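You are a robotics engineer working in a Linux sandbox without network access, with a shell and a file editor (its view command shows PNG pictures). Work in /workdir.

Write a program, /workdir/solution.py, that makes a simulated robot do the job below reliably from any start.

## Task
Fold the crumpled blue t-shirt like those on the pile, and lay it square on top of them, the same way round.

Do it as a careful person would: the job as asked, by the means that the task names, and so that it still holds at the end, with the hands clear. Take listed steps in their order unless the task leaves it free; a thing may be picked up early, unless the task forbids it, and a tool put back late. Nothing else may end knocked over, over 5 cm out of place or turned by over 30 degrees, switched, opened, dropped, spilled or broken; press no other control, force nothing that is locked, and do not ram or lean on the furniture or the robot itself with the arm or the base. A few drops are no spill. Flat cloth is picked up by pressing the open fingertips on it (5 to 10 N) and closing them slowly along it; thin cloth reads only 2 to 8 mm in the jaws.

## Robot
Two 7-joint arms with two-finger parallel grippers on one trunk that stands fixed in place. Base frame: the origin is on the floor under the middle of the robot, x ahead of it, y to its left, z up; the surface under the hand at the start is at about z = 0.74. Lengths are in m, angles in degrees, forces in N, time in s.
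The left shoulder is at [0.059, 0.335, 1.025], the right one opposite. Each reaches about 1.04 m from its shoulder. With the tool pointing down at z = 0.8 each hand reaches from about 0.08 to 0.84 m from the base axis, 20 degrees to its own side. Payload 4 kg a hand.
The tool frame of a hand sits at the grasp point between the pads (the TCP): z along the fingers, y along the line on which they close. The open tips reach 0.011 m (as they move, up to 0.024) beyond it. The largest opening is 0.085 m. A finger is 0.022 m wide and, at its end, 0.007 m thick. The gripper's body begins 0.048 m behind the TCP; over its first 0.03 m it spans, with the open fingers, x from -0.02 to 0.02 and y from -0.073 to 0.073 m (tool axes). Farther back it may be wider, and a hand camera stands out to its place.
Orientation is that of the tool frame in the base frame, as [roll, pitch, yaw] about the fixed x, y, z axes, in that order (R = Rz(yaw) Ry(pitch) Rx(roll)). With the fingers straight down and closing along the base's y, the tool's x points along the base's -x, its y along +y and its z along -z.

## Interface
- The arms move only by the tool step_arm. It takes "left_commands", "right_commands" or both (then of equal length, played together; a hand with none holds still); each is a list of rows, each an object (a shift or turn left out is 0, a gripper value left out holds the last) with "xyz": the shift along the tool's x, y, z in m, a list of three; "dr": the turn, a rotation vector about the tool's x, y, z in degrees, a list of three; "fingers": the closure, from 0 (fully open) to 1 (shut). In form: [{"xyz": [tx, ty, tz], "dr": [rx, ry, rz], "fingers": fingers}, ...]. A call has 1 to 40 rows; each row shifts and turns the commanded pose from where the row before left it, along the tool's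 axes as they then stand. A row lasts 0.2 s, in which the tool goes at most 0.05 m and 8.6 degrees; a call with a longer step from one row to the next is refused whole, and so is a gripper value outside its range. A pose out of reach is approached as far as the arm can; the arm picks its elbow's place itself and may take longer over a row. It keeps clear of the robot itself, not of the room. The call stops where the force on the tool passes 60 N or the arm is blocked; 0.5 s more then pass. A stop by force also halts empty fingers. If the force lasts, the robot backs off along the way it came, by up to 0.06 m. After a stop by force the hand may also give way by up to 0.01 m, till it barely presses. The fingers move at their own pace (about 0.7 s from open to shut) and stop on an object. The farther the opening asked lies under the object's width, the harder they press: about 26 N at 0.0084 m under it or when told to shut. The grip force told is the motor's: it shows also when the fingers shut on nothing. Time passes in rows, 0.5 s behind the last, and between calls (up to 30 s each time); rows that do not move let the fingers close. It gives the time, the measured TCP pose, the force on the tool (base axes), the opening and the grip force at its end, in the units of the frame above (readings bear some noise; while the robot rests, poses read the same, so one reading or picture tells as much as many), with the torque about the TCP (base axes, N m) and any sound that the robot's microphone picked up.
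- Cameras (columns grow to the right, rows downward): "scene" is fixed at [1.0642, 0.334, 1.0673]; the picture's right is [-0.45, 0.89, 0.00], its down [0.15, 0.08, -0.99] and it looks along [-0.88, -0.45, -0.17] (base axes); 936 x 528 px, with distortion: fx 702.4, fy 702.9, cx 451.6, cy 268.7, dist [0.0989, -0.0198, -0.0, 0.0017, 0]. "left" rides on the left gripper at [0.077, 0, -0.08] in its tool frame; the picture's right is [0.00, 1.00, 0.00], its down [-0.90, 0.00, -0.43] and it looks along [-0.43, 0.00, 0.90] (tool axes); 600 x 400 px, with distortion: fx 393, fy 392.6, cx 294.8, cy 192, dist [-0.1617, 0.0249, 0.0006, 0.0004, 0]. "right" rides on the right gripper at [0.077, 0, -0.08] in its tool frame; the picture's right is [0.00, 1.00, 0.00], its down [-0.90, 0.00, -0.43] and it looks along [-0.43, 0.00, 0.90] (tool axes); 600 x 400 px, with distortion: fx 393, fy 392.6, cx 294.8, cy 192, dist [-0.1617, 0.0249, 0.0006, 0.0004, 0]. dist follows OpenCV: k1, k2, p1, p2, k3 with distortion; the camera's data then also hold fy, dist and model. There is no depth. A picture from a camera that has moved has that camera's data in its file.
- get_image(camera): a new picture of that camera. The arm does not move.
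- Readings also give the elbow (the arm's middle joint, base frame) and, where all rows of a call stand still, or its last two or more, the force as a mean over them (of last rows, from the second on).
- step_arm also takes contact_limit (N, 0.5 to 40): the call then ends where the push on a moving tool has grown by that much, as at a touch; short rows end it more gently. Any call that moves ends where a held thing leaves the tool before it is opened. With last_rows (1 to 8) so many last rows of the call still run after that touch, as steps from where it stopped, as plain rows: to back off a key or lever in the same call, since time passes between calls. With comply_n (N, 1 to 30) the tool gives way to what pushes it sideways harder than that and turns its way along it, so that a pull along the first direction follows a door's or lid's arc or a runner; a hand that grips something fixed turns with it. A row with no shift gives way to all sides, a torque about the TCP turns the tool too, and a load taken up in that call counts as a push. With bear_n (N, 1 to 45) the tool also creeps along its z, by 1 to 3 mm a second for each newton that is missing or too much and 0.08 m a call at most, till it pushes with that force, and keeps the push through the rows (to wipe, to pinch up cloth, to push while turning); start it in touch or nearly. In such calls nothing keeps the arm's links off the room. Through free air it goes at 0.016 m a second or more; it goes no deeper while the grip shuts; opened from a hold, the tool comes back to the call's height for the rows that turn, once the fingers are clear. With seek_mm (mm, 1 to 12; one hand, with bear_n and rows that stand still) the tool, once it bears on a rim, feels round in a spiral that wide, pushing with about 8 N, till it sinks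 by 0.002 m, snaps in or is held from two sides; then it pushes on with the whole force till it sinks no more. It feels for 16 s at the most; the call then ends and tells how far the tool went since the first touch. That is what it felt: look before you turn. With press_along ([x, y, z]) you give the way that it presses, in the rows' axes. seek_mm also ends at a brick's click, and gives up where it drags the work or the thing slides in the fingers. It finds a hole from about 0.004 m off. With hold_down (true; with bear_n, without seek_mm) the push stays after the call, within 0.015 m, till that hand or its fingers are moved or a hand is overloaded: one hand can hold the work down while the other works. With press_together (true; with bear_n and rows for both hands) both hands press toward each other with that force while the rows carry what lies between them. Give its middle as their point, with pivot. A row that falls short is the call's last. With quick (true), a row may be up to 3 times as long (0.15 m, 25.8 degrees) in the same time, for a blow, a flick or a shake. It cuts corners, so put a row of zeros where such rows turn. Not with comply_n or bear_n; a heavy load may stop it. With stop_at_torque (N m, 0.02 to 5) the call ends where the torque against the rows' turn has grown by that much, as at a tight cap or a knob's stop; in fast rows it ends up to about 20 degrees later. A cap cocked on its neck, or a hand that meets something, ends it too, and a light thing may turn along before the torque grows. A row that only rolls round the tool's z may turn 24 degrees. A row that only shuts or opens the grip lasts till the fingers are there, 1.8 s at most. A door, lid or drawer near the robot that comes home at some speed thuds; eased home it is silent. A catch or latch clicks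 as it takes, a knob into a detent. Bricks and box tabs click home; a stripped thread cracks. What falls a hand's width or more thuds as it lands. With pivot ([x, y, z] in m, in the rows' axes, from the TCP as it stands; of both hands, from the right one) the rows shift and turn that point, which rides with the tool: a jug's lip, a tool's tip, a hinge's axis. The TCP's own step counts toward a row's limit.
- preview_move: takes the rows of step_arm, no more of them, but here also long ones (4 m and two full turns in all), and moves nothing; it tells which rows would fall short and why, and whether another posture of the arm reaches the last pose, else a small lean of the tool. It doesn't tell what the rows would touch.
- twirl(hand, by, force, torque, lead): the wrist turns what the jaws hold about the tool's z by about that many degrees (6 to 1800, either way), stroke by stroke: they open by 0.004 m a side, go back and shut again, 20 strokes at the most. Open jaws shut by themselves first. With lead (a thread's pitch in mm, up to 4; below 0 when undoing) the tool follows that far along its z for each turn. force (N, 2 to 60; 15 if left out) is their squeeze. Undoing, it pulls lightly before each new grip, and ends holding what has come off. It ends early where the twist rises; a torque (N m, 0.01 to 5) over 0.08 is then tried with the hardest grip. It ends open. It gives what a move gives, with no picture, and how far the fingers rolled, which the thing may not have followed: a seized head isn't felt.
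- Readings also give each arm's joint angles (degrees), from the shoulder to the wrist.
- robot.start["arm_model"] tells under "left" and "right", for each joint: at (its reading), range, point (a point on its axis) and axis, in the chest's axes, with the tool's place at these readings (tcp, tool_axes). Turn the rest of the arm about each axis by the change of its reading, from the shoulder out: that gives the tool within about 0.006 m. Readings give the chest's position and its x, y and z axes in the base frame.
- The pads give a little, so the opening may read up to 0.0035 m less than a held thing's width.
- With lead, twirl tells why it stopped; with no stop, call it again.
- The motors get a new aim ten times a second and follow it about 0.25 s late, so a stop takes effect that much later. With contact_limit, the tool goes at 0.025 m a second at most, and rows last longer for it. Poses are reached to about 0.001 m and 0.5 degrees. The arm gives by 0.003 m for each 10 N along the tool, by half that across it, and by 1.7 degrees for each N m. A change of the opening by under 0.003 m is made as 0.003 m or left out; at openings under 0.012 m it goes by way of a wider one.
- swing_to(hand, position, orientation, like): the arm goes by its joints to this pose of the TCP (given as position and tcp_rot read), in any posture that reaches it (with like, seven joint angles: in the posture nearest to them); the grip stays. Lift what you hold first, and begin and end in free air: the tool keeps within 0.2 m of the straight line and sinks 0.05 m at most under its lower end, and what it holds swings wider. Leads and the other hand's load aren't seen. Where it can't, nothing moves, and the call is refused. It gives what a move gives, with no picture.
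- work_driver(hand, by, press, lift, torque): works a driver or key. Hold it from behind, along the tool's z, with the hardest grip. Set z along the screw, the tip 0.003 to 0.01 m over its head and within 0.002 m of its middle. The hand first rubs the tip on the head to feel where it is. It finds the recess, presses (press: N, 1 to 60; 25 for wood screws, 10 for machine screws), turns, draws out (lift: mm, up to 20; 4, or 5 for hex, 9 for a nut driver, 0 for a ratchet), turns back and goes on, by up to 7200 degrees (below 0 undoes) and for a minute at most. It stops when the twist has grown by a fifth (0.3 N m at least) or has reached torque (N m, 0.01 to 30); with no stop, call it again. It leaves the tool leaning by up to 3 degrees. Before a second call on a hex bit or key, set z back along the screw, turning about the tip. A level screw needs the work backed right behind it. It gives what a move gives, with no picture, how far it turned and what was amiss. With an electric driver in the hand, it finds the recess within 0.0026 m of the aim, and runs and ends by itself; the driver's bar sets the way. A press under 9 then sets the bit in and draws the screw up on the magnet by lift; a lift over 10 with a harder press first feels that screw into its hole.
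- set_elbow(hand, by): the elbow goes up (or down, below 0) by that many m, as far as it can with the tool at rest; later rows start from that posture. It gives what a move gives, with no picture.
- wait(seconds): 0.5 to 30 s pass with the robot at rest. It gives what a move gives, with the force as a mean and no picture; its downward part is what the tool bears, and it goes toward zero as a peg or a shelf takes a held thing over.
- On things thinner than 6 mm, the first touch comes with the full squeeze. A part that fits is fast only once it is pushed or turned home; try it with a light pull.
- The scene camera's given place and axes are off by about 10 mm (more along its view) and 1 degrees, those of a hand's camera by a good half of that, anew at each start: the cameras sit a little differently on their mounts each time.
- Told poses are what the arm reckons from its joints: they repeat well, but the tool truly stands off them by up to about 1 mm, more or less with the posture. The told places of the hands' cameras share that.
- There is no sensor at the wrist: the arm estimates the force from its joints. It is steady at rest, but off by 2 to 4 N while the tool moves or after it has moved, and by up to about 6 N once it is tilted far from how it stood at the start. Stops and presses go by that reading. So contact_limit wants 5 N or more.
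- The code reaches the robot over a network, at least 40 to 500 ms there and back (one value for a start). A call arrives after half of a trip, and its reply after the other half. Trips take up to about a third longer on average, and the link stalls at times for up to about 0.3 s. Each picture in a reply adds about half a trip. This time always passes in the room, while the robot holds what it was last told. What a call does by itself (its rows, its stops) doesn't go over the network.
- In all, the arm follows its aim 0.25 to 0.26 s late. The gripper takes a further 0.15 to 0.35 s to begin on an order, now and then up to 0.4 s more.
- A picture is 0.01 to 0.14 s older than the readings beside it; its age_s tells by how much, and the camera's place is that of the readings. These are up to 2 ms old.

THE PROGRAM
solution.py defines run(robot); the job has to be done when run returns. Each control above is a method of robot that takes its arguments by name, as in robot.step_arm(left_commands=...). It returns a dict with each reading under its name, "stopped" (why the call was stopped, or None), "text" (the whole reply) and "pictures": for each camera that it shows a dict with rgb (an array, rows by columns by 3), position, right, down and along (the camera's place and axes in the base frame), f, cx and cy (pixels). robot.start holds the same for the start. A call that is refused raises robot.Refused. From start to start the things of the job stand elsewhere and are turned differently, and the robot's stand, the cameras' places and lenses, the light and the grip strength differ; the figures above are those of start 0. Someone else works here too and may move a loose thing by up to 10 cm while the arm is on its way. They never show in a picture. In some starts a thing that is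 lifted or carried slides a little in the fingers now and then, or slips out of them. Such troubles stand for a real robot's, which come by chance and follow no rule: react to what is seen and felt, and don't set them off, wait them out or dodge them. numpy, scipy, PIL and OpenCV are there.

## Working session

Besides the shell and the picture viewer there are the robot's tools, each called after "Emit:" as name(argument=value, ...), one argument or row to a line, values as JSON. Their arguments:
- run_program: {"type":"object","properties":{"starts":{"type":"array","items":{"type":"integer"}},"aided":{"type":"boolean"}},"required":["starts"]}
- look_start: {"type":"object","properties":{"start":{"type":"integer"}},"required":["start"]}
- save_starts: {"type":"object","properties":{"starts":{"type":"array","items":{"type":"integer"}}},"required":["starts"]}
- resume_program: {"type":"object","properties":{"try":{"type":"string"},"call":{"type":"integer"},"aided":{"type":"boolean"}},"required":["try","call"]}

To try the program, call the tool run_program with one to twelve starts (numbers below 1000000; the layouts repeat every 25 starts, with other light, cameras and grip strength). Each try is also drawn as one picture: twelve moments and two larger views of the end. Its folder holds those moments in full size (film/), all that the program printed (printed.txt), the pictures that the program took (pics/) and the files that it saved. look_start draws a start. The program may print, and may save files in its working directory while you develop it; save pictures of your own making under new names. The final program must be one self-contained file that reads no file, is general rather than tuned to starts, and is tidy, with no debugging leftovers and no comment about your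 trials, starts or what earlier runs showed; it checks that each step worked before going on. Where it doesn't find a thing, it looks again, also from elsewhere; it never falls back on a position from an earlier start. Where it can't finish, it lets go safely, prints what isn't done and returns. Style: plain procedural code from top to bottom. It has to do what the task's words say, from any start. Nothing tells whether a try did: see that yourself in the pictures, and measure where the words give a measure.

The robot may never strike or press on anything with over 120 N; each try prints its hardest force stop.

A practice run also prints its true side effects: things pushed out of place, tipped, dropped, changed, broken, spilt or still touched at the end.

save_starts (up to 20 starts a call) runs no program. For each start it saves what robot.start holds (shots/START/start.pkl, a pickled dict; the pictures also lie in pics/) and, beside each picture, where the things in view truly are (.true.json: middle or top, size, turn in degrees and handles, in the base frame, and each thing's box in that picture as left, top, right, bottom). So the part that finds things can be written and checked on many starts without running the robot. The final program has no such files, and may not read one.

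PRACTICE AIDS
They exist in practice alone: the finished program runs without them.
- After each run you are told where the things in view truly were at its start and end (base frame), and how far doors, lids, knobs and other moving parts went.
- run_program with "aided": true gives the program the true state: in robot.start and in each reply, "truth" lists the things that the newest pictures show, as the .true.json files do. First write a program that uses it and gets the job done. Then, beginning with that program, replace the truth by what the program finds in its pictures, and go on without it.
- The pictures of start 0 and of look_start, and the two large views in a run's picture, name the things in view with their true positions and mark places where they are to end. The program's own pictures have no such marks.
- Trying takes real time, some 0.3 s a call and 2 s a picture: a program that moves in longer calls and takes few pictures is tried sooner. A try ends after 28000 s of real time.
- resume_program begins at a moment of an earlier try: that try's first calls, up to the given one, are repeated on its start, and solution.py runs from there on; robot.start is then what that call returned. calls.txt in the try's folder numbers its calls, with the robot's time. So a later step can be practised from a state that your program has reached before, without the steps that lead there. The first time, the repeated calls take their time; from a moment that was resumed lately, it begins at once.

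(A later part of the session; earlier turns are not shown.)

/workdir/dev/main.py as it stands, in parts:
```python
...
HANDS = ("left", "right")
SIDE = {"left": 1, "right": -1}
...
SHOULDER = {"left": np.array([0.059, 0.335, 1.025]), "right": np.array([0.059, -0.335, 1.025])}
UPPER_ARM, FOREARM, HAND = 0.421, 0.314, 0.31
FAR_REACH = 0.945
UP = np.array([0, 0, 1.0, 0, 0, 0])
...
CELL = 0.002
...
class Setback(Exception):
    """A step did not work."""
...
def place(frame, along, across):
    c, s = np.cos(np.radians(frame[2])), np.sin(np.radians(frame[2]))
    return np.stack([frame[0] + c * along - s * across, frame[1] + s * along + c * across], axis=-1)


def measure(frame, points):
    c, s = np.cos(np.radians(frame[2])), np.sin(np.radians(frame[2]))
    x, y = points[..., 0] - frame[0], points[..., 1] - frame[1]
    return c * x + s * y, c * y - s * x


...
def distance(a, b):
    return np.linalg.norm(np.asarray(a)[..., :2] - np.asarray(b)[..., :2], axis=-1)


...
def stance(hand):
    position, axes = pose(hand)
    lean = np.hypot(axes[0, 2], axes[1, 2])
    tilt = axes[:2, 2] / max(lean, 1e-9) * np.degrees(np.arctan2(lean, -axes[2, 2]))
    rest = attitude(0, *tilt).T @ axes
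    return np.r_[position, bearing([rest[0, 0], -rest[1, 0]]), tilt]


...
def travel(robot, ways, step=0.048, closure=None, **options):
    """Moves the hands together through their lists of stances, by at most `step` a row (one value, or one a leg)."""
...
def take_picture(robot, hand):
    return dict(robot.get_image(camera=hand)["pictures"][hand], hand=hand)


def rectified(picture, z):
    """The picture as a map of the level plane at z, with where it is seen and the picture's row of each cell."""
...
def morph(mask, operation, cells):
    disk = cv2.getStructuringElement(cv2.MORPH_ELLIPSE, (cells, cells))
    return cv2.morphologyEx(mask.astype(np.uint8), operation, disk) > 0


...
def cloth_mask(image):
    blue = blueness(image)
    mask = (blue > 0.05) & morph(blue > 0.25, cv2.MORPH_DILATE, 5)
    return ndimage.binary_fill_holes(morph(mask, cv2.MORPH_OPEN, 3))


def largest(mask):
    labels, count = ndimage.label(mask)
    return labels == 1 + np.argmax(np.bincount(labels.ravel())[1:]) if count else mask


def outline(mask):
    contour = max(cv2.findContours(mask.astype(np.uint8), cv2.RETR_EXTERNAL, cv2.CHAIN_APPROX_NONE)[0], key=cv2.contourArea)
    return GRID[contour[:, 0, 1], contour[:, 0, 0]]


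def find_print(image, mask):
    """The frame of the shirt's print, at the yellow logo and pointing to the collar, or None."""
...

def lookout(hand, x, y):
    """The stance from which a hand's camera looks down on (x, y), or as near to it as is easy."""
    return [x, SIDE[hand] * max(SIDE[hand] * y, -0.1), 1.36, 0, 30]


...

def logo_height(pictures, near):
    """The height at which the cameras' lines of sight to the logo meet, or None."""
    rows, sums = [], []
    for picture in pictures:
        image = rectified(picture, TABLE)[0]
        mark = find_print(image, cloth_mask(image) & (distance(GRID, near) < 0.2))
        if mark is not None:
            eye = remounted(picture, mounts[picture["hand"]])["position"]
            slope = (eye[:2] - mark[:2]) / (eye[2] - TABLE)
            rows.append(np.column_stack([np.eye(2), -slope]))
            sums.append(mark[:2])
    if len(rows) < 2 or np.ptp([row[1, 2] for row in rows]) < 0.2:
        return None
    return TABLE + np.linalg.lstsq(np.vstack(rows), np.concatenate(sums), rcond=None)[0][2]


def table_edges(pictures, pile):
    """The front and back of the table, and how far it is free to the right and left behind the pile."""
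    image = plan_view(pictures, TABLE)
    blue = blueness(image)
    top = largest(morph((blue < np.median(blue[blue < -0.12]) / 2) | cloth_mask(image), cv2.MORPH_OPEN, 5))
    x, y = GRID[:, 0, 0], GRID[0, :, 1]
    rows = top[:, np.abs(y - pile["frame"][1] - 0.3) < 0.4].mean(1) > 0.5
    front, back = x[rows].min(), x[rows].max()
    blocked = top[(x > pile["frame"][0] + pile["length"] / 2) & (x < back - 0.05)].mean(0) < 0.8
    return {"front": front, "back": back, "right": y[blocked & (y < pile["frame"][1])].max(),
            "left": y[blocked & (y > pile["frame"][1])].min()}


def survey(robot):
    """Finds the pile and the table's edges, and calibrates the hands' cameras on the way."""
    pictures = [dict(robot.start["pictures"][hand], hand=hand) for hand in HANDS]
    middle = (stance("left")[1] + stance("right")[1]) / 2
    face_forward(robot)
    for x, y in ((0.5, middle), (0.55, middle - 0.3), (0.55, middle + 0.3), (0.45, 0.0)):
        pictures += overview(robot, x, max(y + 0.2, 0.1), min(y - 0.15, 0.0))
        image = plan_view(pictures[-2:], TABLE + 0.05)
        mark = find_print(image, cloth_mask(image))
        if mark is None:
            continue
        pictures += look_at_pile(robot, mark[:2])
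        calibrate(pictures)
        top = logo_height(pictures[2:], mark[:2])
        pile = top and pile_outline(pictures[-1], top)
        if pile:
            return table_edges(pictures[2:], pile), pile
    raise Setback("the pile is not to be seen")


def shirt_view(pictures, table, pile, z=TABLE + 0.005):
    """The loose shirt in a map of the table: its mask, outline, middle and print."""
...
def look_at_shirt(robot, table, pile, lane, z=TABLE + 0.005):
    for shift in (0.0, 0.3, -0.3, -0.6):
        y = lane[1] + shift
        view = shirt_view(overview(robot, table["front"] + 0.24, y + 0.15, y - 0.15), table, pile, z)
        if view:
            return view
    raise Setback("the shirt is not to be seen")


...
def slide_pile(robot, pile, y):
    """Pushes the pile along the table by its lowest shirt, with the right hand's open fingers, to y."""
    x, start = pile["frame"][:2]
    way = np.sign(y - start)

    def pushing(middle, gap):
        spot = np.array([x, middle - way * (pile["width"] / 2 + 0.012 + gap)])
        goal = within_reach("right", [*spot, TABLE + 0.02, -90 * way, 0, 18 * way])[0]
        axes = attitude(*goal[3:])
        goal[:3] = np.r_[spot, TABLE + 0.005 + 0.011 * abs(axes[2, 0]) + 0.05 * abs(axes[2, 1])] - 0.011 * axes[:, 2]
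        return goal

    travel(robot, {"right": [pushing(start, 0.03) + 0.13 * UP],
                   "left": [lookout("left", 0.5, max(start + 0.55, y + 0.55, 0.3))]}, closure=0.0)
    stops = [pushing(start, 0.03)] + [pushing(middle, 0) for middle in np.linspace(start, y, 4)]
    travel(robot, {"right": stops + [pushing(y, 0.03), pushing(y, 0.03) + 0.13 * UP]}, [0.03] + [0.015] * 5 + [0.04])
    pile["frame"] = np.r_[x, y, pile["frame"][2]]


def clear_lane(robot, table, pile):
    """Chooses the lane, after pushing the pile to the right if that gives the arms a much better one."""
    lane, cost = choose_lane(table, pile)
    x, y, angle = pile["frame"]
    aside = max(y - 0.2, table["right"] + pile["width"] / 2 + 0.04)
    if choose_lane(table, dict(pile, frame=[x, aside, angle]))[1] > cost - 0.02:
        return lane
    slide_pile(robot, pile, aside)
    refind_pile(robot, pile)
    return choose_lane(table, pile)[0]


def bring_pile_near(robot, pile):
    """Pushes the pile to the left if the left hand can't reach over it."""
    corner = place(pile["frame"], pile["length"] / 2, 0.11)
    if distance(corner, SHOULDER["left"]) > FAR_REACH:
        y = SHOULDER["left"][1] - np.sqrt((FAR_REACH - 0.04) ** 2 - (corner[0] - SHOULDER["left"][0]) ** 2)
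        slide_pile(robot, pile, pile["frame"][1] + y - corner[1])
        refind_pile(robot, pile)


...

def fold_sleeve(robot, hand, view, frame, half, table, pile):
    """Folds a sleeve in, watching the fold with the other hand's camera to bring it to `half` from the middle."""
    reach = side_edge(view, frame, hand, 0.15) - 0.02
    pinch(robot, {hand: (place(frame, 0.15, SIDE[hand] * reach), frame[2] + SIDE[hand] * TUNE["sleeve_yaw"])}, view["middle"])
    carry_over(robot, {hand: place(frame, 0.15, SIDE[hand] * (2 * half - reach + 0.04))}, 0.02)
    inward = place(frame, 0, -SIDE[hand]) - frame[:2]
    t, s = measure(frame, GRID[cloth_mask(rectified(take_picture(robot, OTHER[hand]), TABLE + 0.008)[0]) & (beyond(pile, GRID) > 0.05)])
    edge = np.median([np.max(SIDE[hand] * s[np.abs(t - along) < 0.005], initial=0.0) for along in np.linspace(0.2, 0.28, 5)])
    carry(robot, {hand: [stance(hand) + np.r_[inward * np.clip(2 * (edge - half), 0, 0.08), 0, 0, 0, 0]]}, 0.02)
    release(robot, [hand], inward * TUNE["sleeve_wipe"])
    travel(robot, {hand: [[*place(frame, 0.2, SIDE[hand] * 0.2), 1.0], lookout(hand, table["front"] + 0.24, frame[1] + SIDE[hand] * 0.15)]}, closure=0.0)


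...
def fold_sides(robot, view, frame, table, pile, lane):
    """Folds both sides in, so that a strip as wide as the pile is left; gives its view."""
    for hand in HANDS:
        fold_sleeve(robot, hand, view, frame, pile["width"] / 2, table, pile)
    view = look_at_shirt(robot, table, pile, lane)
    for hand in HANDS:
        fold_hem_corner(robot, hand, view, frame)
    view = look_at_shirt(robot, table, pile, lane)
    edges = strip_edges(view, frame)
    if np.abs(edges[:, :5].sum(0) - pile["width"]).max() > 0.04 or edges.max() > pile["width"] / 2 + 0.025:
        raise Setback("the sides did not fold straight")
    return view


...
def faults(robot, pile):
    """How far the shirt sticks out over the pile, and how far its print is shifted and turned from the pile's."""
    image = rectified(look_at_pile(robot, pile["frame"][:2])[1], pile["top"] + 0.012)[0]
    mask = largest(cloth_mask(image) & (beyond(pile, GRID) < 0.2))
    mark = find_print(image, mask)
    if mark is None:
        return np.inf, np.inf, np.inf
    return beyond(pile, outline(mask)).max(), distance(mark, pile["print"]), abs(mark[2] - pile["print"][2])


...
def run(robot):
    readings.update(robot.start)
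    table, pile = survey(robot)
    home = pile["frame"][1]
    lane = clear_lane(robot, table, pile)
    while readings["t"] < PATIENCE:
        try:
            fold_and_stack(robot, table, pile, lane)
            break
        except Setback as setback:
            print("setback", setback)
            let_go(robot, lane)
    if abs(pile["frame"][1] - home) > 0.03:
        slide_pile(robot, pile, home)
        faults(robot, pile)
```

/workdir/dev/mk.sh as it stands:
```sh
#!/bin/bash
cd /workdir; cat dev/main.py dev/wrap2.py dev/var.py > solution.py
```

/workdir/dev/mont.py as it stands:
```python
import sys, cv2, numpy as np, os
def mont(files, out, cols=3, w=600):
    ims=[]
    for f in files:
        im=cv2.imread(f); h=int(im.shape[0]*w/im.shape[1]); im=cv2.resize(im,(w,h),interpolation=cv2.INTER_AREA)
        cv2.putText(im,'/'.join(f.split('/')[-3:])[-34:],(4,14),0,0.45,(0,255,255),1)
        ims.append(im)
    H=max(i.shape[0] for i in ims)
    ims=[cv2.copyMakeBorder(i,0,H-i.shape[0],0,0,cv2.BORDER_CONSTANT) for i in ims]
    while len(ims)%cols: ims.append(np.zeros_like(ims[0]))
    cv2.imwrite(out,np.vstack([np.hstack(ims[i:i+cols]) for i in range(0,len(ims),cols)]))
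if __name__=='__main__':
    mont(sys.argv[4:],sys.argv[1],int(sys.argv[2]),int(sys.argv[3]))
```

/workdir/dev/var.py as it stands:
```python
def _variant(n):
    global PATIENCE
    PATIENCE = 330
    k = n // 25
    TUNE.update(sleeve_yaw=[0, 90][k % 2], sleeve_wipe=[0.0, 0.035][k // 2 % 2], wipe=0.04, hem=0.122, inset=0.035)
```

```bash
cd /workdir; python3 - <<'P'
s=open('dev/main.py').read()
s=s.replace('''y[blocked & (y < pile["frame"][1])].max(),''','''y[blocked & (y < pile["frame"][1])].max(initial=y.min()),''').replace('''y[blocked & (y > pile["frame"][1])].min()}''','''y[blocked & (y > pile["frame"][1])].min(initial=y.max())}''')
s=s.replace('''SHOULDER["left"]) > FAR_REACH:
        y = SHOULDER["left"][1] - np.sqrt((FAR_REACH - 0.04)''','''SHOULDER["left"]) > FAR_REACH + 0.015:
        y = SHOULDER["left"][1] - np.sqrt((FAR_REACH - 0.015)''')
open('dev/main.py','w').write(s)
P
bash dev/mk.sh; (python3 dev/mock2.py 12 20 > /tmp/a.txt 2>&1 & python3 dev/mock2.py 15  > /tmp/b.txt 2>&1; wait); cat /tmp/a.txt /tmp/b.txt; grep -A14 '^> slide_pile' /tmp/mock/x_start15/log.txt | cut -c1-200 | grep -v truth
```

```text
12 t=175 xf 0.20 [ 0.439 -0.54 ]
< clear_lane [0.22, 0.0, 0.0]
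20 t=203 xf 0.20 [ 0.439 -0.74 ]
< clear_lane [0.24, -0.02, 0.0]
> slide_pile t=152 call 72 -0.512
> slide_pile t=190 call 88 -0.740
15 t=206 xf 0.35 [ 0.589 -0.69 ]
< clear_lane [0.32, 0.0, 0.0]
> slide_pile t=153 call 72 -0.367
> slide_pile t=191 call 88 -0.690
> slide_pile t=153 call 72 -0.367
   #73 step_ t=156.4 dt=3.1 real=0 l p[0.5, 0.3, 1.36] F[0, 0, 0] w0.0850 q[11, 4, 6, 50, 1, 95, -4] r p[0.632, -0.874, 0.903] F[0, 0, 0] w0.0850 q[-47, 63, 8, 29, -24, 69, -34] 
   #74 step_ t=163.7 dt=7.3 real=0 r p[0.636, -0.555, 0.889] F[0, 0, 0] w0.0850 q[-29, 56, 0, 46, -15, 86, -58] 
   #75 step_ t=167.4 dt=3.7 real=0 l p[0.636, -0.067, 1.36] F[0, 0, 0] w0.0850 q[44, 28, 0, 32, 22, 71, -41] r p[0.636, -0.367, 1.36] F[0, 0, 0] w0.0850 q[-6, 21, -3, 30, 0, 92, 3] 
< pile_outline {frame: [0.596, -0.367, 0.0], length: 0.356, width: 0.286, top: 0.798, print: [0.58, -0.368, 0.038]}
   #78 step_ t=169.1 dt=1.7 real=0 l p[0.59, 0.15, 1.36] F[0, 0, 0] w0.0850 q[25, 19, 0, 32, 13, 94, -20] r p[0.59, -0.15, 1.36] F[0, 0, 0] w0.0850 q[25, 19, 0, 32, 13, 94, -21] 
  view 80 fold_and_stack [[0.507, -0.336, 0.742], [0.585, -0.404, 0.741], [0.643, -0.24, 0.741], [0.434, -0.401, 0.741]] [0.564, -0.261, 0.742] 0.16 0.843
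< find_fold ([0.682, 0.001, -0.251], 0.278, 0.365, -0.004)
> lay_on_pile t=169 call 80 0.278
> pinch t=169 call 80 {left: ([0.662, 0.105], 89.749), right: ([0.662, -0.103], -90.251)} [0.482, 0.002] 0.200 12
   #81 step_ t=172.6 dt=3.5 real=0 l p[0.662, 0.105, 0.771] F[0, 0, 0] w0.0680 q[22, 60, 4, 58, -4, 61, -107] r p[0.662, -0.103, 0.771] F[0, 0, 0] w0.0680 q[22, 60, 4, 58, -4, 61, -108] 
   #82 step_ t=174.7 dt=2.1 real=0 l p[0.662, 0.105, 0.771] F[0, 0, 0] w0.0035 q[21, 60, 1, 57, -1, 61, -109] r p[0.662, -0.103, 0.771] F[0, 0, 0] w0.0035 q[21, 60, 1, 57, -1, 61, -109] 
   #83 step_ t=181.2 dt=6.5 real=0 l p[0.774, -0.263, 1.208] F[0, 0, 0] w0.0035 q[39, 51, 0, 33, 0, 27, -129] r p[0.774, -0.471, 1.208] F[0, 0, 0] w0.0035 q[-11, 38, 1, 31, -1, 76, -78] 
   #84 step_ t=186.3 dt=5.1 real=0 l p[0.438, -0.263, 0.838] F[0, 0, 0] w0.0035 q[57, 65, 0, 34, 0, 78, -147] r p[0.438, -0.471, 0.838] F[0, 0, 0] w0.0035 q[-20, 29, 0, 111, 0, 38, -69] 
--
> slide_pile t=191 call 88 -0.690
   #89 step_ t=194.8 dt=3.3 real=0 l p[0.5, 0.3, 1.36] F[0, 0, 0] w0.0850 q[10, 4, 5, 50, 2, 95, -4] r p[0.596, -0.179, 0.889] F[0, 0, 0] w0.0850 q[21, 46, -6, 68, 21, 74, 56] 
   #90 step_ t=202.3 dt=7.5 real=0 r p[0.596, -0.502, 0.889] F[0, 0, 0] w0.0850 q[-9, 40, -2, 80, 23, 58, 85] 
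   #91 step_ t=206.0 dt=3.7 real=0 l p[0.596, -0.1, 1.36] F[0, 0, 0] w0.0850 q[49, 27, 0, 32, 25, 74, -45] r p[0.596, -0.69, 1.36] F[0, 0, 0] w0.0850 q[-44, 26, 0, 30, -22, 83, 38] 
< faults (-0.002, 0.322, 0.054)
mounts {left: [0.591, -0.543, -0.253, 0.191, 0.019, 1.257], right: [2.09, 1.039, 0.073, -0.668, 0.977, 1.593]}
```

```bash
cd /workdir; python3 - <<'P'
s=open('dev/main.py').read()
a=s.index("def lookout"); b=s.index("def logo_height")
s=s[:a]+'''def lookout(hand, x, y, tilt):
    """A high stance with this tilt over (x, y), or as near to it as the hand easily gets."""
    y = SIDE[hand] * max(SIDE[hand] * y, -0.1)
    out = distance([x - HAND * np.sin(np.radians(tilt)), y], SHOULDER[hand])
    z = SHOULDER[hand][2] - HAND * np.cos(np.radians(tilt)) + np.sqrt(max(0.7 ** 2 - out ** 2, 0))
    return [x, y, np.clip(z, 1.2, 1.36), 0, tilt]


def lane_lookout(hand, lane):
    return lookout(hand, lane[0] + 0.21, place(lane, 0.25, 0)[1] + SIDE[hand] * 0.15, 34)


def overview(robot, left, right):
    """Pictures from both hands' cameras at these stances."""
    travel(robot, {hand: [stance(hand) + UP * max(0.95 - stance(hand)[2], 0), goal]
                   for hand, goal in zip(HANDS, (left, right))}, closure=0.0)
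    return [take_picture(robot, hand) for hand in HANDS]


def pile_outline(picture, top):
    """The pile as a picture from right above shows it, or None."""
    image, seen, _ = rectified(picture, top)
    mask = morph(cloth_mask(image), cv2.MORPH_OPEN, 31)
    for _ in range(3):
        blob = largest(mask)
        mark = find_print(image, blob)
        if mark is not None and seen[morph(blob, cv2.MORPH_DILATE, 7)].all():
            middle, sides, angle = cv2.minAreaRect(outline(blob).astype(np.float32))
            quarters = round((mark[2] - angle) / 90)
            length, width = np.roll(sides, quarters) + CELL
            frame = np.r_[middle, angle + 90 * quarters]
            if blob.sum() * CELL ** 2 > 0.9 * length * width:
                return {"frame": frame, "length": length, "width": width, "top": top, "logo": measure(frame, mark)}
        mask &= ~blob
    return None


def look_at_pile(robot, spot):
    return overview(robot, lookout("left", spot[0] - 0.03, spot[1] + 0.3, 28), lookout("right", spot[0] - 0.03, spot[1], 26))


def refind_pile(robot, pile):
    """Measures the pile's place anew, from above where it was last or else from around there."""
    for shift in ((0, 0), (0.07, -0.07), (-0.07, 0.07), (0.07, 0.07), (-0.07, -0.07)):
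        found = pile_outline(look_at_pile(robot, pile["frame"][:2] + shift)[1], pile["top"])
        if found and abs(found["length"] - pile["length"]) + abs(found["width"] - pile["width"]) < 0.06:
            pile["frame"] = found["frame"]
            return
    raise Setback("the pile is not to be seen")


'''+s[b:]
s=s.replace('''overview(robot, x, max(y + 0.2, 0.1), min(y - 0.15, 0.0))''','''overview(robot, lookout("left", x, max(y + 0.2, 0.1), 33), lookout("right", x, min(y - 0.15, 0.0), 33))''')
s=s.replace('''    for shift in (0.0, 0.3, -0.3, -0.6):
        y = lane[1] + shift
        view = shirt_view(overview(robot, table["front"] + 0.24, y + 0.15, y - 0.15), table, pile, z)
''','''    for shift in (0.0, 0.3, -0.3, -0.6):
        view = shirt_view(overview(robot, *[lane_lookout(hand, lane + [0, shift, 0]) for hand in HANDS]), table, pile, z)
''')
s=s.replace('''[lookout("left", 0.5, max(start + 0.55, y + 0.55, 0.3))]''','''[lookout("left", 0.5, max(start + 0.55, y + 0.55, 0.3), 30)]''')
s=s.replace('''lookout(hand, table["front"] + 0.24, frame[1] + SIDE[hand] * 0.15)''','''lane_lookout(hand, frame)''')
s=s.replace("def fold_sleeve(robot, hand, view, frame, half, table, pile):","def fold_sleeve(robot, hand, view, frame, half, pile):").replace('pile["width"] / 2, table, pile)','pile["width"] / 2, pile)')
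s=s.replace('''distance(mark, pile["print"]), abs(mark[2] - pile["print"][2])''','''np.subtract(measure(pile["frame"], mark), pile["logo"]), mark[2] - pile["frame"][2]''')
s=s.replace('''        slide_pile(robot, pile, home)
        faults(robot, pile)''','''        slide_pile(robot, pile, home)
        refind_pile(robot, pile)
        faults(robot, pile)''')
open('dev/main.py','w').write(s)
P
bash dev/mk.sh; (python3 dev/mock2.py 16 20 10 > /tmp/a.txt 2>&1 & python3 dev/mock2.py 15 1 6 > /tmp/b.txt 2>&1; wait); cat /tmp/a.txt /tmp/b.txt; grep -h '^< \(pile_o\|unflat\|faults\)' /tmp/mock/x_start{15,16,20,10,1,6}/log.txt | cut -c1-200; python3 dev/mont.py dev/m.png 3 600 /tmp/mock/x_start{15,16,20,10,1,6}/o_0[34]?_spread_shirt.png
```

```text
16 t=211 xf 0.35 [ 0.589 -0.29 ]
> slide_pile t=15 call 8 -0.490
< clear_lane [0.32, 0.05, 0.0]
> slide_pile t=163 call 77 -0.369
> slide_pile t=199 call 93 -0.290
20 t=204 xf 0.20 [ 0.439 -0.74 ]
< clear_lane [0.24, -0.02, 0.0]
> slide_pile t=153 call 72 -0.511
> slide_pile t=190 call 88 -0.740
10 t=200 xf 0.20 [0.439 0.06 ]
> slide_pile t=14 call 8 -0.140
< clear_lane [0.2, 0.43, -16.0]
   #66 step_ right SHORT row 3 0.003 0 [ 39.  89.  19.   7. -16.  37.  -8.]']
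> slide_pile t=186 call 88 0.060
15 t=206 xf 0.35 [ 0.589 -0.69 ]
< clear_lane [0.32, 0.0, 0.0]
> slide_pile t=153 call 72 -0.369
> slide_pile t=191 call 88 -0.690
1 t=175 xf 0.25 [ 0.489 -0.19 ]
< clear_lane [0.25, 0.38, -16.0]
6 t=176 xf 0.20 [ 0.439 -0.34 ]
< clear_lane [0.2, 0.23, -8.0]
< pile_outline {frame: [0.589, -0.69, 0.0], length: 0.372, width: 0.286, top: 0.798, logo: (-0.009, -0.000)}
< unflatness 0.004
< pile_outline {frame: [0.589, -0.69, 0.0], length: 0.372, width: 0.286, top: 0.798, logo: (-0.008, -0.000)}
< pile_outline {frame: [0.589, -0.368, 0.0], length: 0.372, width: 0.286, top: 0.798, logo: (-0.009, 0.000)}
< faults (-0.003, [0.001, -0.0], 0.000)
< pile_outline {frame: [0.589, -0.69, 0.0], length: 0.372, width: 0.286, top: 0.798, logo: (-0.009, -0.000)}
< faults (-0.003, [0.001, -0.0], -0.023)
< pile_outline {frame: [0.589, -0.29, 0.0], length: 0.372, width: 0.286, top: 0.796, logo: (-0.009, 0.000)}
< pile_outline {frame: [0.589, -0.49, 0.0], length: 0.372, width: 0.286, top: 0.796, logo: (-0.009, -0.000)}
< unflatness 0.004
< pile_outline {frame: [0.589, -0.49, 0.0], length: 0.372, width: 0.286, top: 0.796, logo: (-0.009, -0.000)}
< pile_outline {frame: [0.59, -0.369, 0.0], length: 0.374, width: 0.288, top: 0.796, logo: (-0.010, 0.001)}
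< faults (-0.002, [-0.001, 0.0], 0.000)
< pile_outline {frame: [0.59, -0.29, 0.0], length: 0.374, width: 0.286, top: 0.796, logo: (-0.010, 0.000)}
< faults (-0.003, [-0.001, 0.001], -0.022)
< pile_outline {frame: [0.44, -0.74, 0.0], length: 0.374, width: 0.286, top: 0.796, logo: (-0.010, 0.000)}
< unflatness 0.005
< pile_outline {frame: [0.44, -0.74, 0.0], length: 0.374, width: 0.286, top: 0.796, logo: (-0.010, 0.000)}
< pile_outline {frame: [0.439, -0.511, 0.0], length: 0.372, width: 0.288, top: 0.796, logo: (-0.009, -0.000)}
< faults (-0.002, [0.001, -0.001], -0.303)
< pile_outline {frame: [0.44, -0.74, 0.0], length: 0.374, width: 0.286, top: 0.796, logo: (-0.010, -0.000)}
< faults (-0.003, [0.001, 0.0], -0.007)
< pile_outline {frame: [0.439, 0.06, 0.0], length: 0.372, width: 0.286, top: 0.798, logo: (-0.008, 0.000)}
< pile_outline {frame: [0.44, -0.14, 0.0], length: 0.374, width: 0.286, top: 0.798, logo: (-0.010, 0.000)}
< unflatness 0.003
< pile_outline {frame: [0.439, -0.14, 0.0], length: 0.372, width: 0.286, top: 0.798, logo: (-0.008, 0.000)}
< faults (-0.003, [-0.001, 0.001], 0.059)
< pile_outline {frame: [0.439, 0.06, 0.0], length: 0.372, width: 0.286, top: 0.798, logo: (-0.008, 0.000)}
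< faults (-0.003, [-0.0, -0.001], 0.050)
< pile_outline {frame: [0.49, -0.19, 0.0], length: 0.374, width: 0.286, top: 0.797, logo: (-0.010, 0.000)}
< unflatness 0.003
< pile_outline {frame: [0.49, -0.19, 0.0], length: 0.374, width: 0.286, top: 0.797, logo: (-0.010, -0.000)}
< faults (-0.003, [0.001, -0.001], 0.000)
< pile_outline {frame: [0.44, -0.34, 0.0], length: 0.374, width: 0.286, top: 0.796, logo: (-0.010, 0.000)}
< unflatness 0.002
< pile_outline {frame: [0.44, -0.34, 0.0], length: 0.374, width: 0.286, top: 0.796, logo: (-0.010, -0.000)}
< faults (-0.003, [0.001, -0.001], 0.000)
```

View /workdir/dev/m.png

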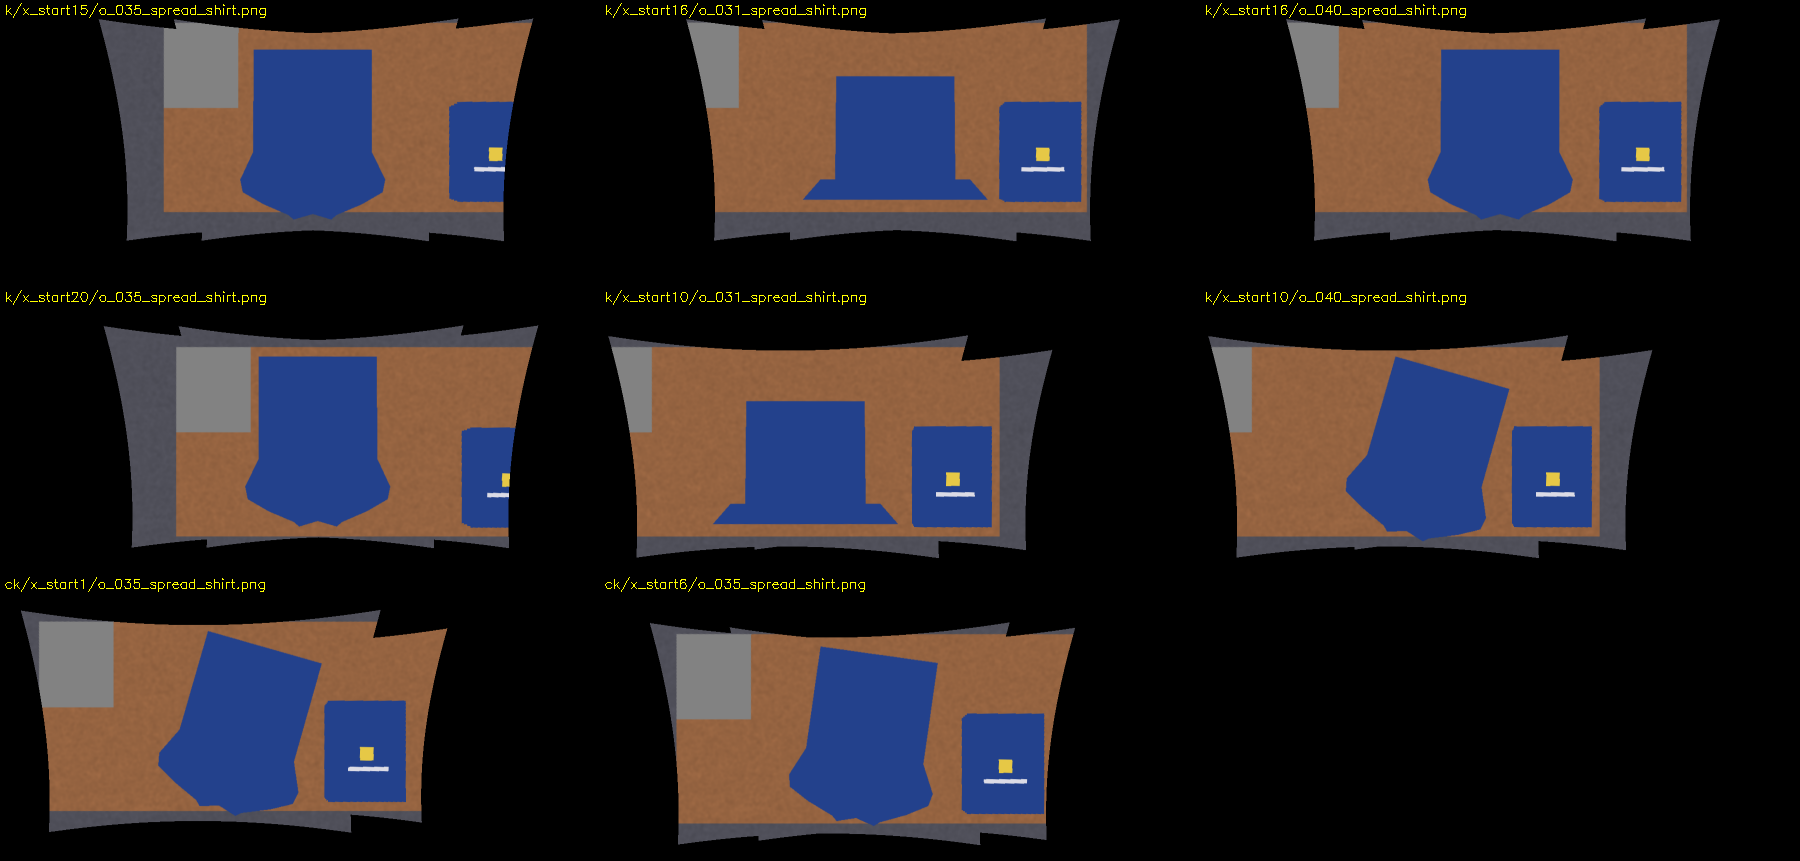

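```bash
cd /workdir; sed -i 's/\[1\] > cost - 0.02:/[1] > 0.7 * cost - 0.01:/' dev/main.py; bash dev/mk.sh; python3 dev/mock2.py 341
```

```text
341 t=214 xf 0.35 [ 0.589 -0.29 ]
> slide_pile t=15 call 8 -0.490
< clear_lane [0.32, 0.05, 0.0]
> slide_pile t=166 call 77 -0.369
> slide_pile t=202 call 93 -0.290
```

Emit:
run_program(
  starts=[300,326,353,380,306,335,362,389,315,341,369,395],
  aided=true,
)

```text
start 300: the program ran to its end; ended at 379 s after 114 calls; force stops 0; side effects: none; picture: runs/023_start300/film.png
truly, at the start (base frame, m): works t-shirt middle [0.534, -0.022, 0.771], its own corners (two of the hem, then the upper outer ends) [[0.459, -0.029, 0.742], [0.496, -0.126, 0.741], [0.623, -0.007, 0.741], [0.364, -0.054, 0.741]], the middle of its top edge [0.544, 0.011, 0.742], 16% lying open; folded works t-shirt middle [0.539, -0.44, 0.789], turned -90.0 degrees; folded works t-shirt middle [0.55, -0.432, 0.769], turned -89.0 degrees; folded works t-shirt middle [0.546, -0.442, 0.749], turned -91.0 degrees
truly, at the end (base frame, m): works t-shirt middle [0.594, 0.092, 0.76], its own corners (two of the hem, then the upper outer ends) [[0.599, -0.288, 0.742], [0.587, -0.034, 0.743], [0.542, 0.346, 0.783], [0.622, -0.067, 0.763]], the middle of its top edge [0.618, 0.293, 0.742], 23% lying open; folded works t-shirt middle [0.536, -0.449, 0.789], turned -91.0 degrees; folded works t-shirt middle [0.55, -0.435, 0.769], turned -89.0 degrees; folded works t-shirt middle [0.546, -0.442, 0.749], turned -91.0 degrees

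start 326: the program ran to its end; ended at 360 s after 108 calls; force stops 0; side effects: none; picture: runs/023_start326/film.png
truly, at the start (base frame, m): works t-shirt middle [0.559, 0.282, 0.77], its own corners (two of the hem, then the upper outer ends) [[0.49, 0.248, 0.742], [0.559, 0.171, 0.741], [0.637, 0.327, 0.741], [0.41, 0.193, 0.741]], the middle of its top edge [0.556, 0.316, 0.742], 16% lying open; folded works t-shirt middle [0.489, -0.19, 0.789], turned -90.0 degrees; folded works t-shirt middle [0.5, -0.182, 0.769], turned -89.0 degrees; folded works t-shirt middle [0.496, -0.192, 0.749], turned -91.0 degrees
truly, at the end (base frame, m): works t-shirt middle [0.525, 0.325, 0.77], its own corners (two of the hem, then the upper outer ends) [[0.515, 0.296, 0.741], [0.559, 0.315, 0.743], [0.605, 0.316, 0.752], [0.541, 0.371, 0.787]], the middle of its top edge [0.525, 0.291, 0.801], 16% lying open

start 353: the program ran to its end; ended at 265 s after 86 calls; force stops 0; side effects: none; picture: runs/023_start353/film.png
truly, at the start (base frame, m): works t-shirt middle [0.512, 0.097, 0.77], its own corners (two of the hem, then the upper outer ends) [[0.437, 0.079, 0.742], [0.489, -0.011, 0.741], [0.597, 0.125, 0.741], [0.348, 0.041, 0.741]], the middle of its top edge [0.515, 0.132, 0.742], 16% lying open; folded works t-shirt middle [0.489, -0.39, 0.789], turned -90.0 degrees; folded works t-shirt middle [0.5, -0.382, 0.769], turned -89.0 degrees; folded works t-shirt middle [0.496, -0.392, 0.749], turned -91.0 degrees
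truly, at the end (base frame, m): works t-shirt middle [0.451, -0.396, 0.816], its own corners (two of the hem, then the upper outer ends) [[0.585, -0.359, 0.807], [0.578, -0.473, 0.803], [0.513, -0.443, 0.832], [0.525, -0.342, 0.813]], the middle of its top edge [0.617, -0.379, 0.8], 26% lying open

start 380: the program ran to its end; ended at 347 s after 97 calls; force stops 0; side effects: none; picture: runs/023_start380/film.png
truly, at the start (base frame, m): works t-shirt middle [0.607, -0.129, 0.77], its own corners (two of the hem, then the upper outer ends) [[0.539, -0.165, 0.742], [0.61, -0.239, 0.741], [0.683, -0.081, 0.741], [0.461, -0.223, 0.741]], the middle of its top edge [0.603, -0.095, 0.742], 16% lying open; folded works t-shirt middle [0.589, -0.54, 0.789], turned -90.0 degrees; folded works t-shirt middle [0.6, -0.532, 0.769], turned -89.0 degrees; folded works t-shirt middle [0.596, -0.542, 0.749], turned -91.0 degrees
truly, at the end (base frame, m): works t-shirt middle [0.532, -0.026, 0.746], its own corners (two of the hem, then the upper outer ends) [[0.407, 0.394, 0.745], [0.799, 0.193, 0.745], [0.664, -0.339, 0.75], [0.692, -0.022, 0.759]], the middle of its top edge [0.449, -0.319, 0.756], 59% lying open; folded works t-shirt middle [0.589, -0.54, 0.789], turned -90.0 degrees; folded works t-shirt middle [0.6, -0.532, 0.769], turned -89.0 degrees; folded works t-shirt middle [0.596, -0.542, 0.749], turned -91.0 degrees

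start 306: the program ran to its end; ended at 249 s after 86 calls; force stops 0; side effects: none; picture: runs/023_start306/film.png
truly, at the start (base frame, m): works t-shirt middle [0.494, 0.071, 0.77], its own corners (two of the hem, then the upper outer ends) [[0.421, 0.049, 0.742], [0.476, -0.038, 0.741], [0.577, 0.104, 0.741], [0.333, 0.006, 0.741]], the middle of its top edge [0.496, 0.106, 0.742], 16% lying open; folded works t-shirt middle [0.439, -0.34, 0.789], turned -90.0 degrees; folded works t-shirt middle [0.45, -0.332, 0.769], turned -89.0 degrees; folded works t-shirt middle [0.446, -0.342, 0.749], turned -91.0 degrees
truly, at the end (base frame, m): works t-shirt middle [0.406, -0.348, 0.815], its own corners (two of the hem, then the upper outer ends) [[0.536, -0.301, 0.805], [0.516, -0.441, 0.801], [0.479, -0.45, 0.827], [0.492, -0.289, 0.821]], the middle of its top edge [0.58, -0.359, 0.802], 27% lying open

start 335: the program ran to its end; ended at 399 s after 118 calls; force stops 0; side effects: none; picture: runs/023_start335/film.png
truly, at the start (base frame, m): works t-shirt middle [0.55, 0.468, 0.771], its own corners (two of the hem, then the upper outer ends) [[0.474, 0.466, 0.742], [0.505, 0.367, 0.741], [0.64, 0.477, 0.741], [0.378, 0.448, 0.741]], the middle of its top edge [0.562, 0.5, 0.742], 16% lying open; folded works t-shirt middle [0.439, 0.06, 0.789], turned -90.0 degrees; folded works t-shirt middle [0.45, 0.068, 0.769], turned -89.0 degrees; folded works t-shirt middle [0.446, 0.058, 0.749], turned -91.0 degrees
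truly, at the end (base frame, m): works t-shirt middle [0.381, 0.462, 0.746], its own corners (two of the hem, then the upper outer ends) [[0.62, 0.71, 0.754], [0.239, 0.746, 0.747], [0.544, 0.446, 0.751], [0.556, 0.187, 0.754]], the middle of its top edge [0.284, 0.198, 0.779], 55% lying open
EXC Setback('the pile is not to be seen')

start 362: the program ran to its end; ended at 261 s after 86 calls; force stops 0; side effects: none; picture: runs/023_start362/film.png
truly, at the start (base frame, m): works t-shirt middle [0.466, -0.155, 0.77], its own corners (two of the hem, then the upper outer ends) [[0.391, -0.174, 0.742], [0.444, -0.263, 0.741], [0.55, -0.126, 0.741], [0.302, -0.213, 0.741]], the middle of its top edge [0.469, -0.12, 0.742], 16% lying open; folded works t-shirt middle [0.439, -0.54, 0.789], turned -90.0 degrees; folded works t-shirt middle [0.45, -0.532, 0.769], turned -89.0 degrees; folded works t-shirt middle [0.446, -0.542, 0.749], turned -91.0 degrees
truly, at the end (base frame, m): works t-shirt middle [0.41, -0.552, 0.817], its own corners (two of the hem, then the upper outer ends) [[0.553, -0.495, 0.804], [0.533, -0.607, 0.81], [0.497, -0.632, 0.83], [0.504, -0.52, 0.818]], the middle of its top edge [0.59, -0.542, 0.8], 25% lying open

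start 389: the program ran to its end; ended at 400 s after 128 calls; force stops 0; side effects: none; picture: runs/023_start389/film.png
truly, at the start (base frame, m): works t-shirt middle [0.554, 0.339, 0.77], its own corners (two of the hem, then the upper outer ends) [[0.501, 0.283, 0.742], [0.593, 0.235, 0.741], [0.61, 0.408, 0.741], [0.446, 0.202, 0.741]], the middle of its top edge [0.539, 0.37, 0.742], 16% lying open; folded works t-shirt middle [0.489, -0.09, 0.789], turned -90.0 degrees; folded works t-shirt middle [0.5, -0.082, 0.769], turned -89.0 degrees; folded works t-shirt middle [0.496, -0.092, 0.749], turned -91.0 degrees
truly, at the end (base frame, m): works t-shirt middle [0.418, 0.325, 0.748], its own corners (two of the hem, then the upper outer ends) [[0.475, 0.434, 0.742], [0.298, 0.656, 0.779], [0.714, 0.474, 0.741], [0.324, 0.032, 0.76]], the middle of its top edge [0.601, 0.116, 0.742], 59% lying open
EXC Setback('the pile is not to be seen')

start 315: the program ran to its end; ended at 387 s after 108 calls; force stops 0; side effects: none; picture: runs/023_start315/film.png
truly, at the start (base frame, m): works t-shirt middle [0.572, -0.294, 0.77], its own corners (two of the hem, then the upper outer ends) [[0.507, -0.336, 0.742], [0.585, -0.404, 0.741], [0.643, -0.24, 0.741], [0.434, -0.401, 0.741]], the middle of its top edge [0.564, -0.261, 0.742], 16% lying open; folded works t-shirt middle [0.589, -0.69, 0.789], turned -90.0 degrees; folded works t-shirt middle [0.6, -0.682, 0.769], turned -89.0 degrees; folded works t-shirt middle [0.596, -0.692, 0.749], turned -91.0 degrees
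truly, at the end (base frame, m): works t-shirt middle [0.539, 0.027, 0.745], its own corners (two of the hem, then the upper outer ends) [[0.457, 0.366, 0.756], [0.702, 0.071, 0.747], [0.417, -0.363, 0.743], [0.808, 0.211, 0.749]], the middle of its top edge [0.717, -0.156, 0.742], 62% lying open; folded works t-shirt middle [0.589, -0.69, 0.789], turned -90.0 degrees; folded works t-shirt middle [0.6, -0.682, 0.769], turned -89.0 degrees; folded works t-shirt middle [0.596, -0.692, 0.749], turned -91.0 degrees

start 341: the program ran to its end; ended at 386 s after 112 calls; force stops 0; side effects: none; picture: runs/023_start341/film.png
truly, at the start (base frame, m): works t-shirt middle [0.59, 0.13, 0.77], its own corners (two of the hem, then the upper outer ends) [[0.54, 0.072, 0.742], [0.633, 0.029, 0.741], [0.643, 0.202, 0.741], [0.488, -0.01, 0.741]], the middle of its top edge [0.573, 0.161, 0.742], 16% lying open; folded works t-shirt middle [0.589, -0.29, 0.789], turned -90.0 degrees; folded works t-shirt middle [0.6, -0.282, 0.769], turned -89.0 degrees; folded works t-shirt middle [0.596, -0.292, 0.749], turned -91.0 degrees
truly, at the end (base frame, m): works t-shirt middle [0.661, 0.059, 0.746], its own corners (two of the hem, then the upper outer ends) [[0.985, -0.204, 0.742], [1.04, 0.237, 0.743], [0.487, 0.293, 0.741], [0.462, -0.121, 0.746]], the middle of its top edge [0.345, 0.085, 0.742], 86% lying open
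EXC Setback('the pile is not to be seen')

start 369: the program ran to its end; ended at 405 s after 129 calls; force stops 0; side effects: none; picture: runs/023_start369/film.png
truly, at the start (base frame, m): works t-shirt middle [0.612, -0.14, 0.77], its own corners (two of the hem, then the upper outer ends) [[0.548, -0.182, 0.742], [0.625, -0.25, 0.741], [0.683, -0.086, 0.741], [0.475, -0.247, 0.741]], the middle of its top edge [0.604, -0.106, 0.742], 16% lying open; folded works t-shirt middle [0.589, -0.64, 0.789], turned -90.0 degrees; folded works t-shirt middle [0.6, -0.632, 0.769], turned -89.0 degrees; folded works t-shirt middle [0.596, -0.642, 0.749], turned -91.0 degrees
truly, at the end (base frame, m): works t-shirt middle [0.509, 0.126, 0.747], its own corners (two of the hem, then the upper outer ends) [[0.404, 0.546, 0.763], [0.738, 0.278, 0.751], [0.518, -0.206, 0.753], [0.751, 0.187, 0.749]], the middle of its top edge [0.524, -0.121, 0.742], 52% lying open

start 395: the program ran to its end; ended at 38 s after 17 calls; force stops 0; side effects: none; picture: runs/023_start395/film.png
truly, at the start (base frame, m): works t-shirt middle [0.477, -0.332, 0.77], its own corners (two of the hem, then the upper outer ends) [[0.402, -0.344, 0.742], [0.444, -0.438, 0.741], [0.565, -0.312, 0.741], [0.308, -0.373, 0.741]], the middle of its top edge [0.484, -0.299, 0.742], 16% lying open; folded works t-shirt middle [0.439, -0.74, 0.789], turned -90.0 degrees; folded works t-shirt middle [0.45, -0.732, 0.769], turned -89.0 degrees; folded works t-shirt middle [0.446, -0.742, 0.749], turned -91.0 degrees
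truly, at the end (base frame, m): works t-shirt middle [0.477, -0.332, 0.77], its own corners (two of the hem, then the upper outer ends) [[0.402, -0.344, 0.742], [0.444, -0.438, 0.741], [0.565, -0.312, 0.741], [0.308, -0.373, 0.741]], the middle of its top edge [0.484, -0.299, 0.742], 16% lying open
EXC Setback('the pile is not to be seen')
```

```bash
cd /workdir; ls runs | tail -20; wc -l dev/main.py dev/wrap2.py dev/var.py
```

```text
015_start75
016_start75
017_start75
018_start75
019_start75
020_start75
021_start75
022_start75
023_start300
023_start306
023_start315
023_start326
023_start335
023_start341
023_start353
023_start362
023_start369
023_start380
023_start389
023_start395
  822 dev/main.py
   85 dev/wrap2.py
    5 dev/var.py
  912 total
```

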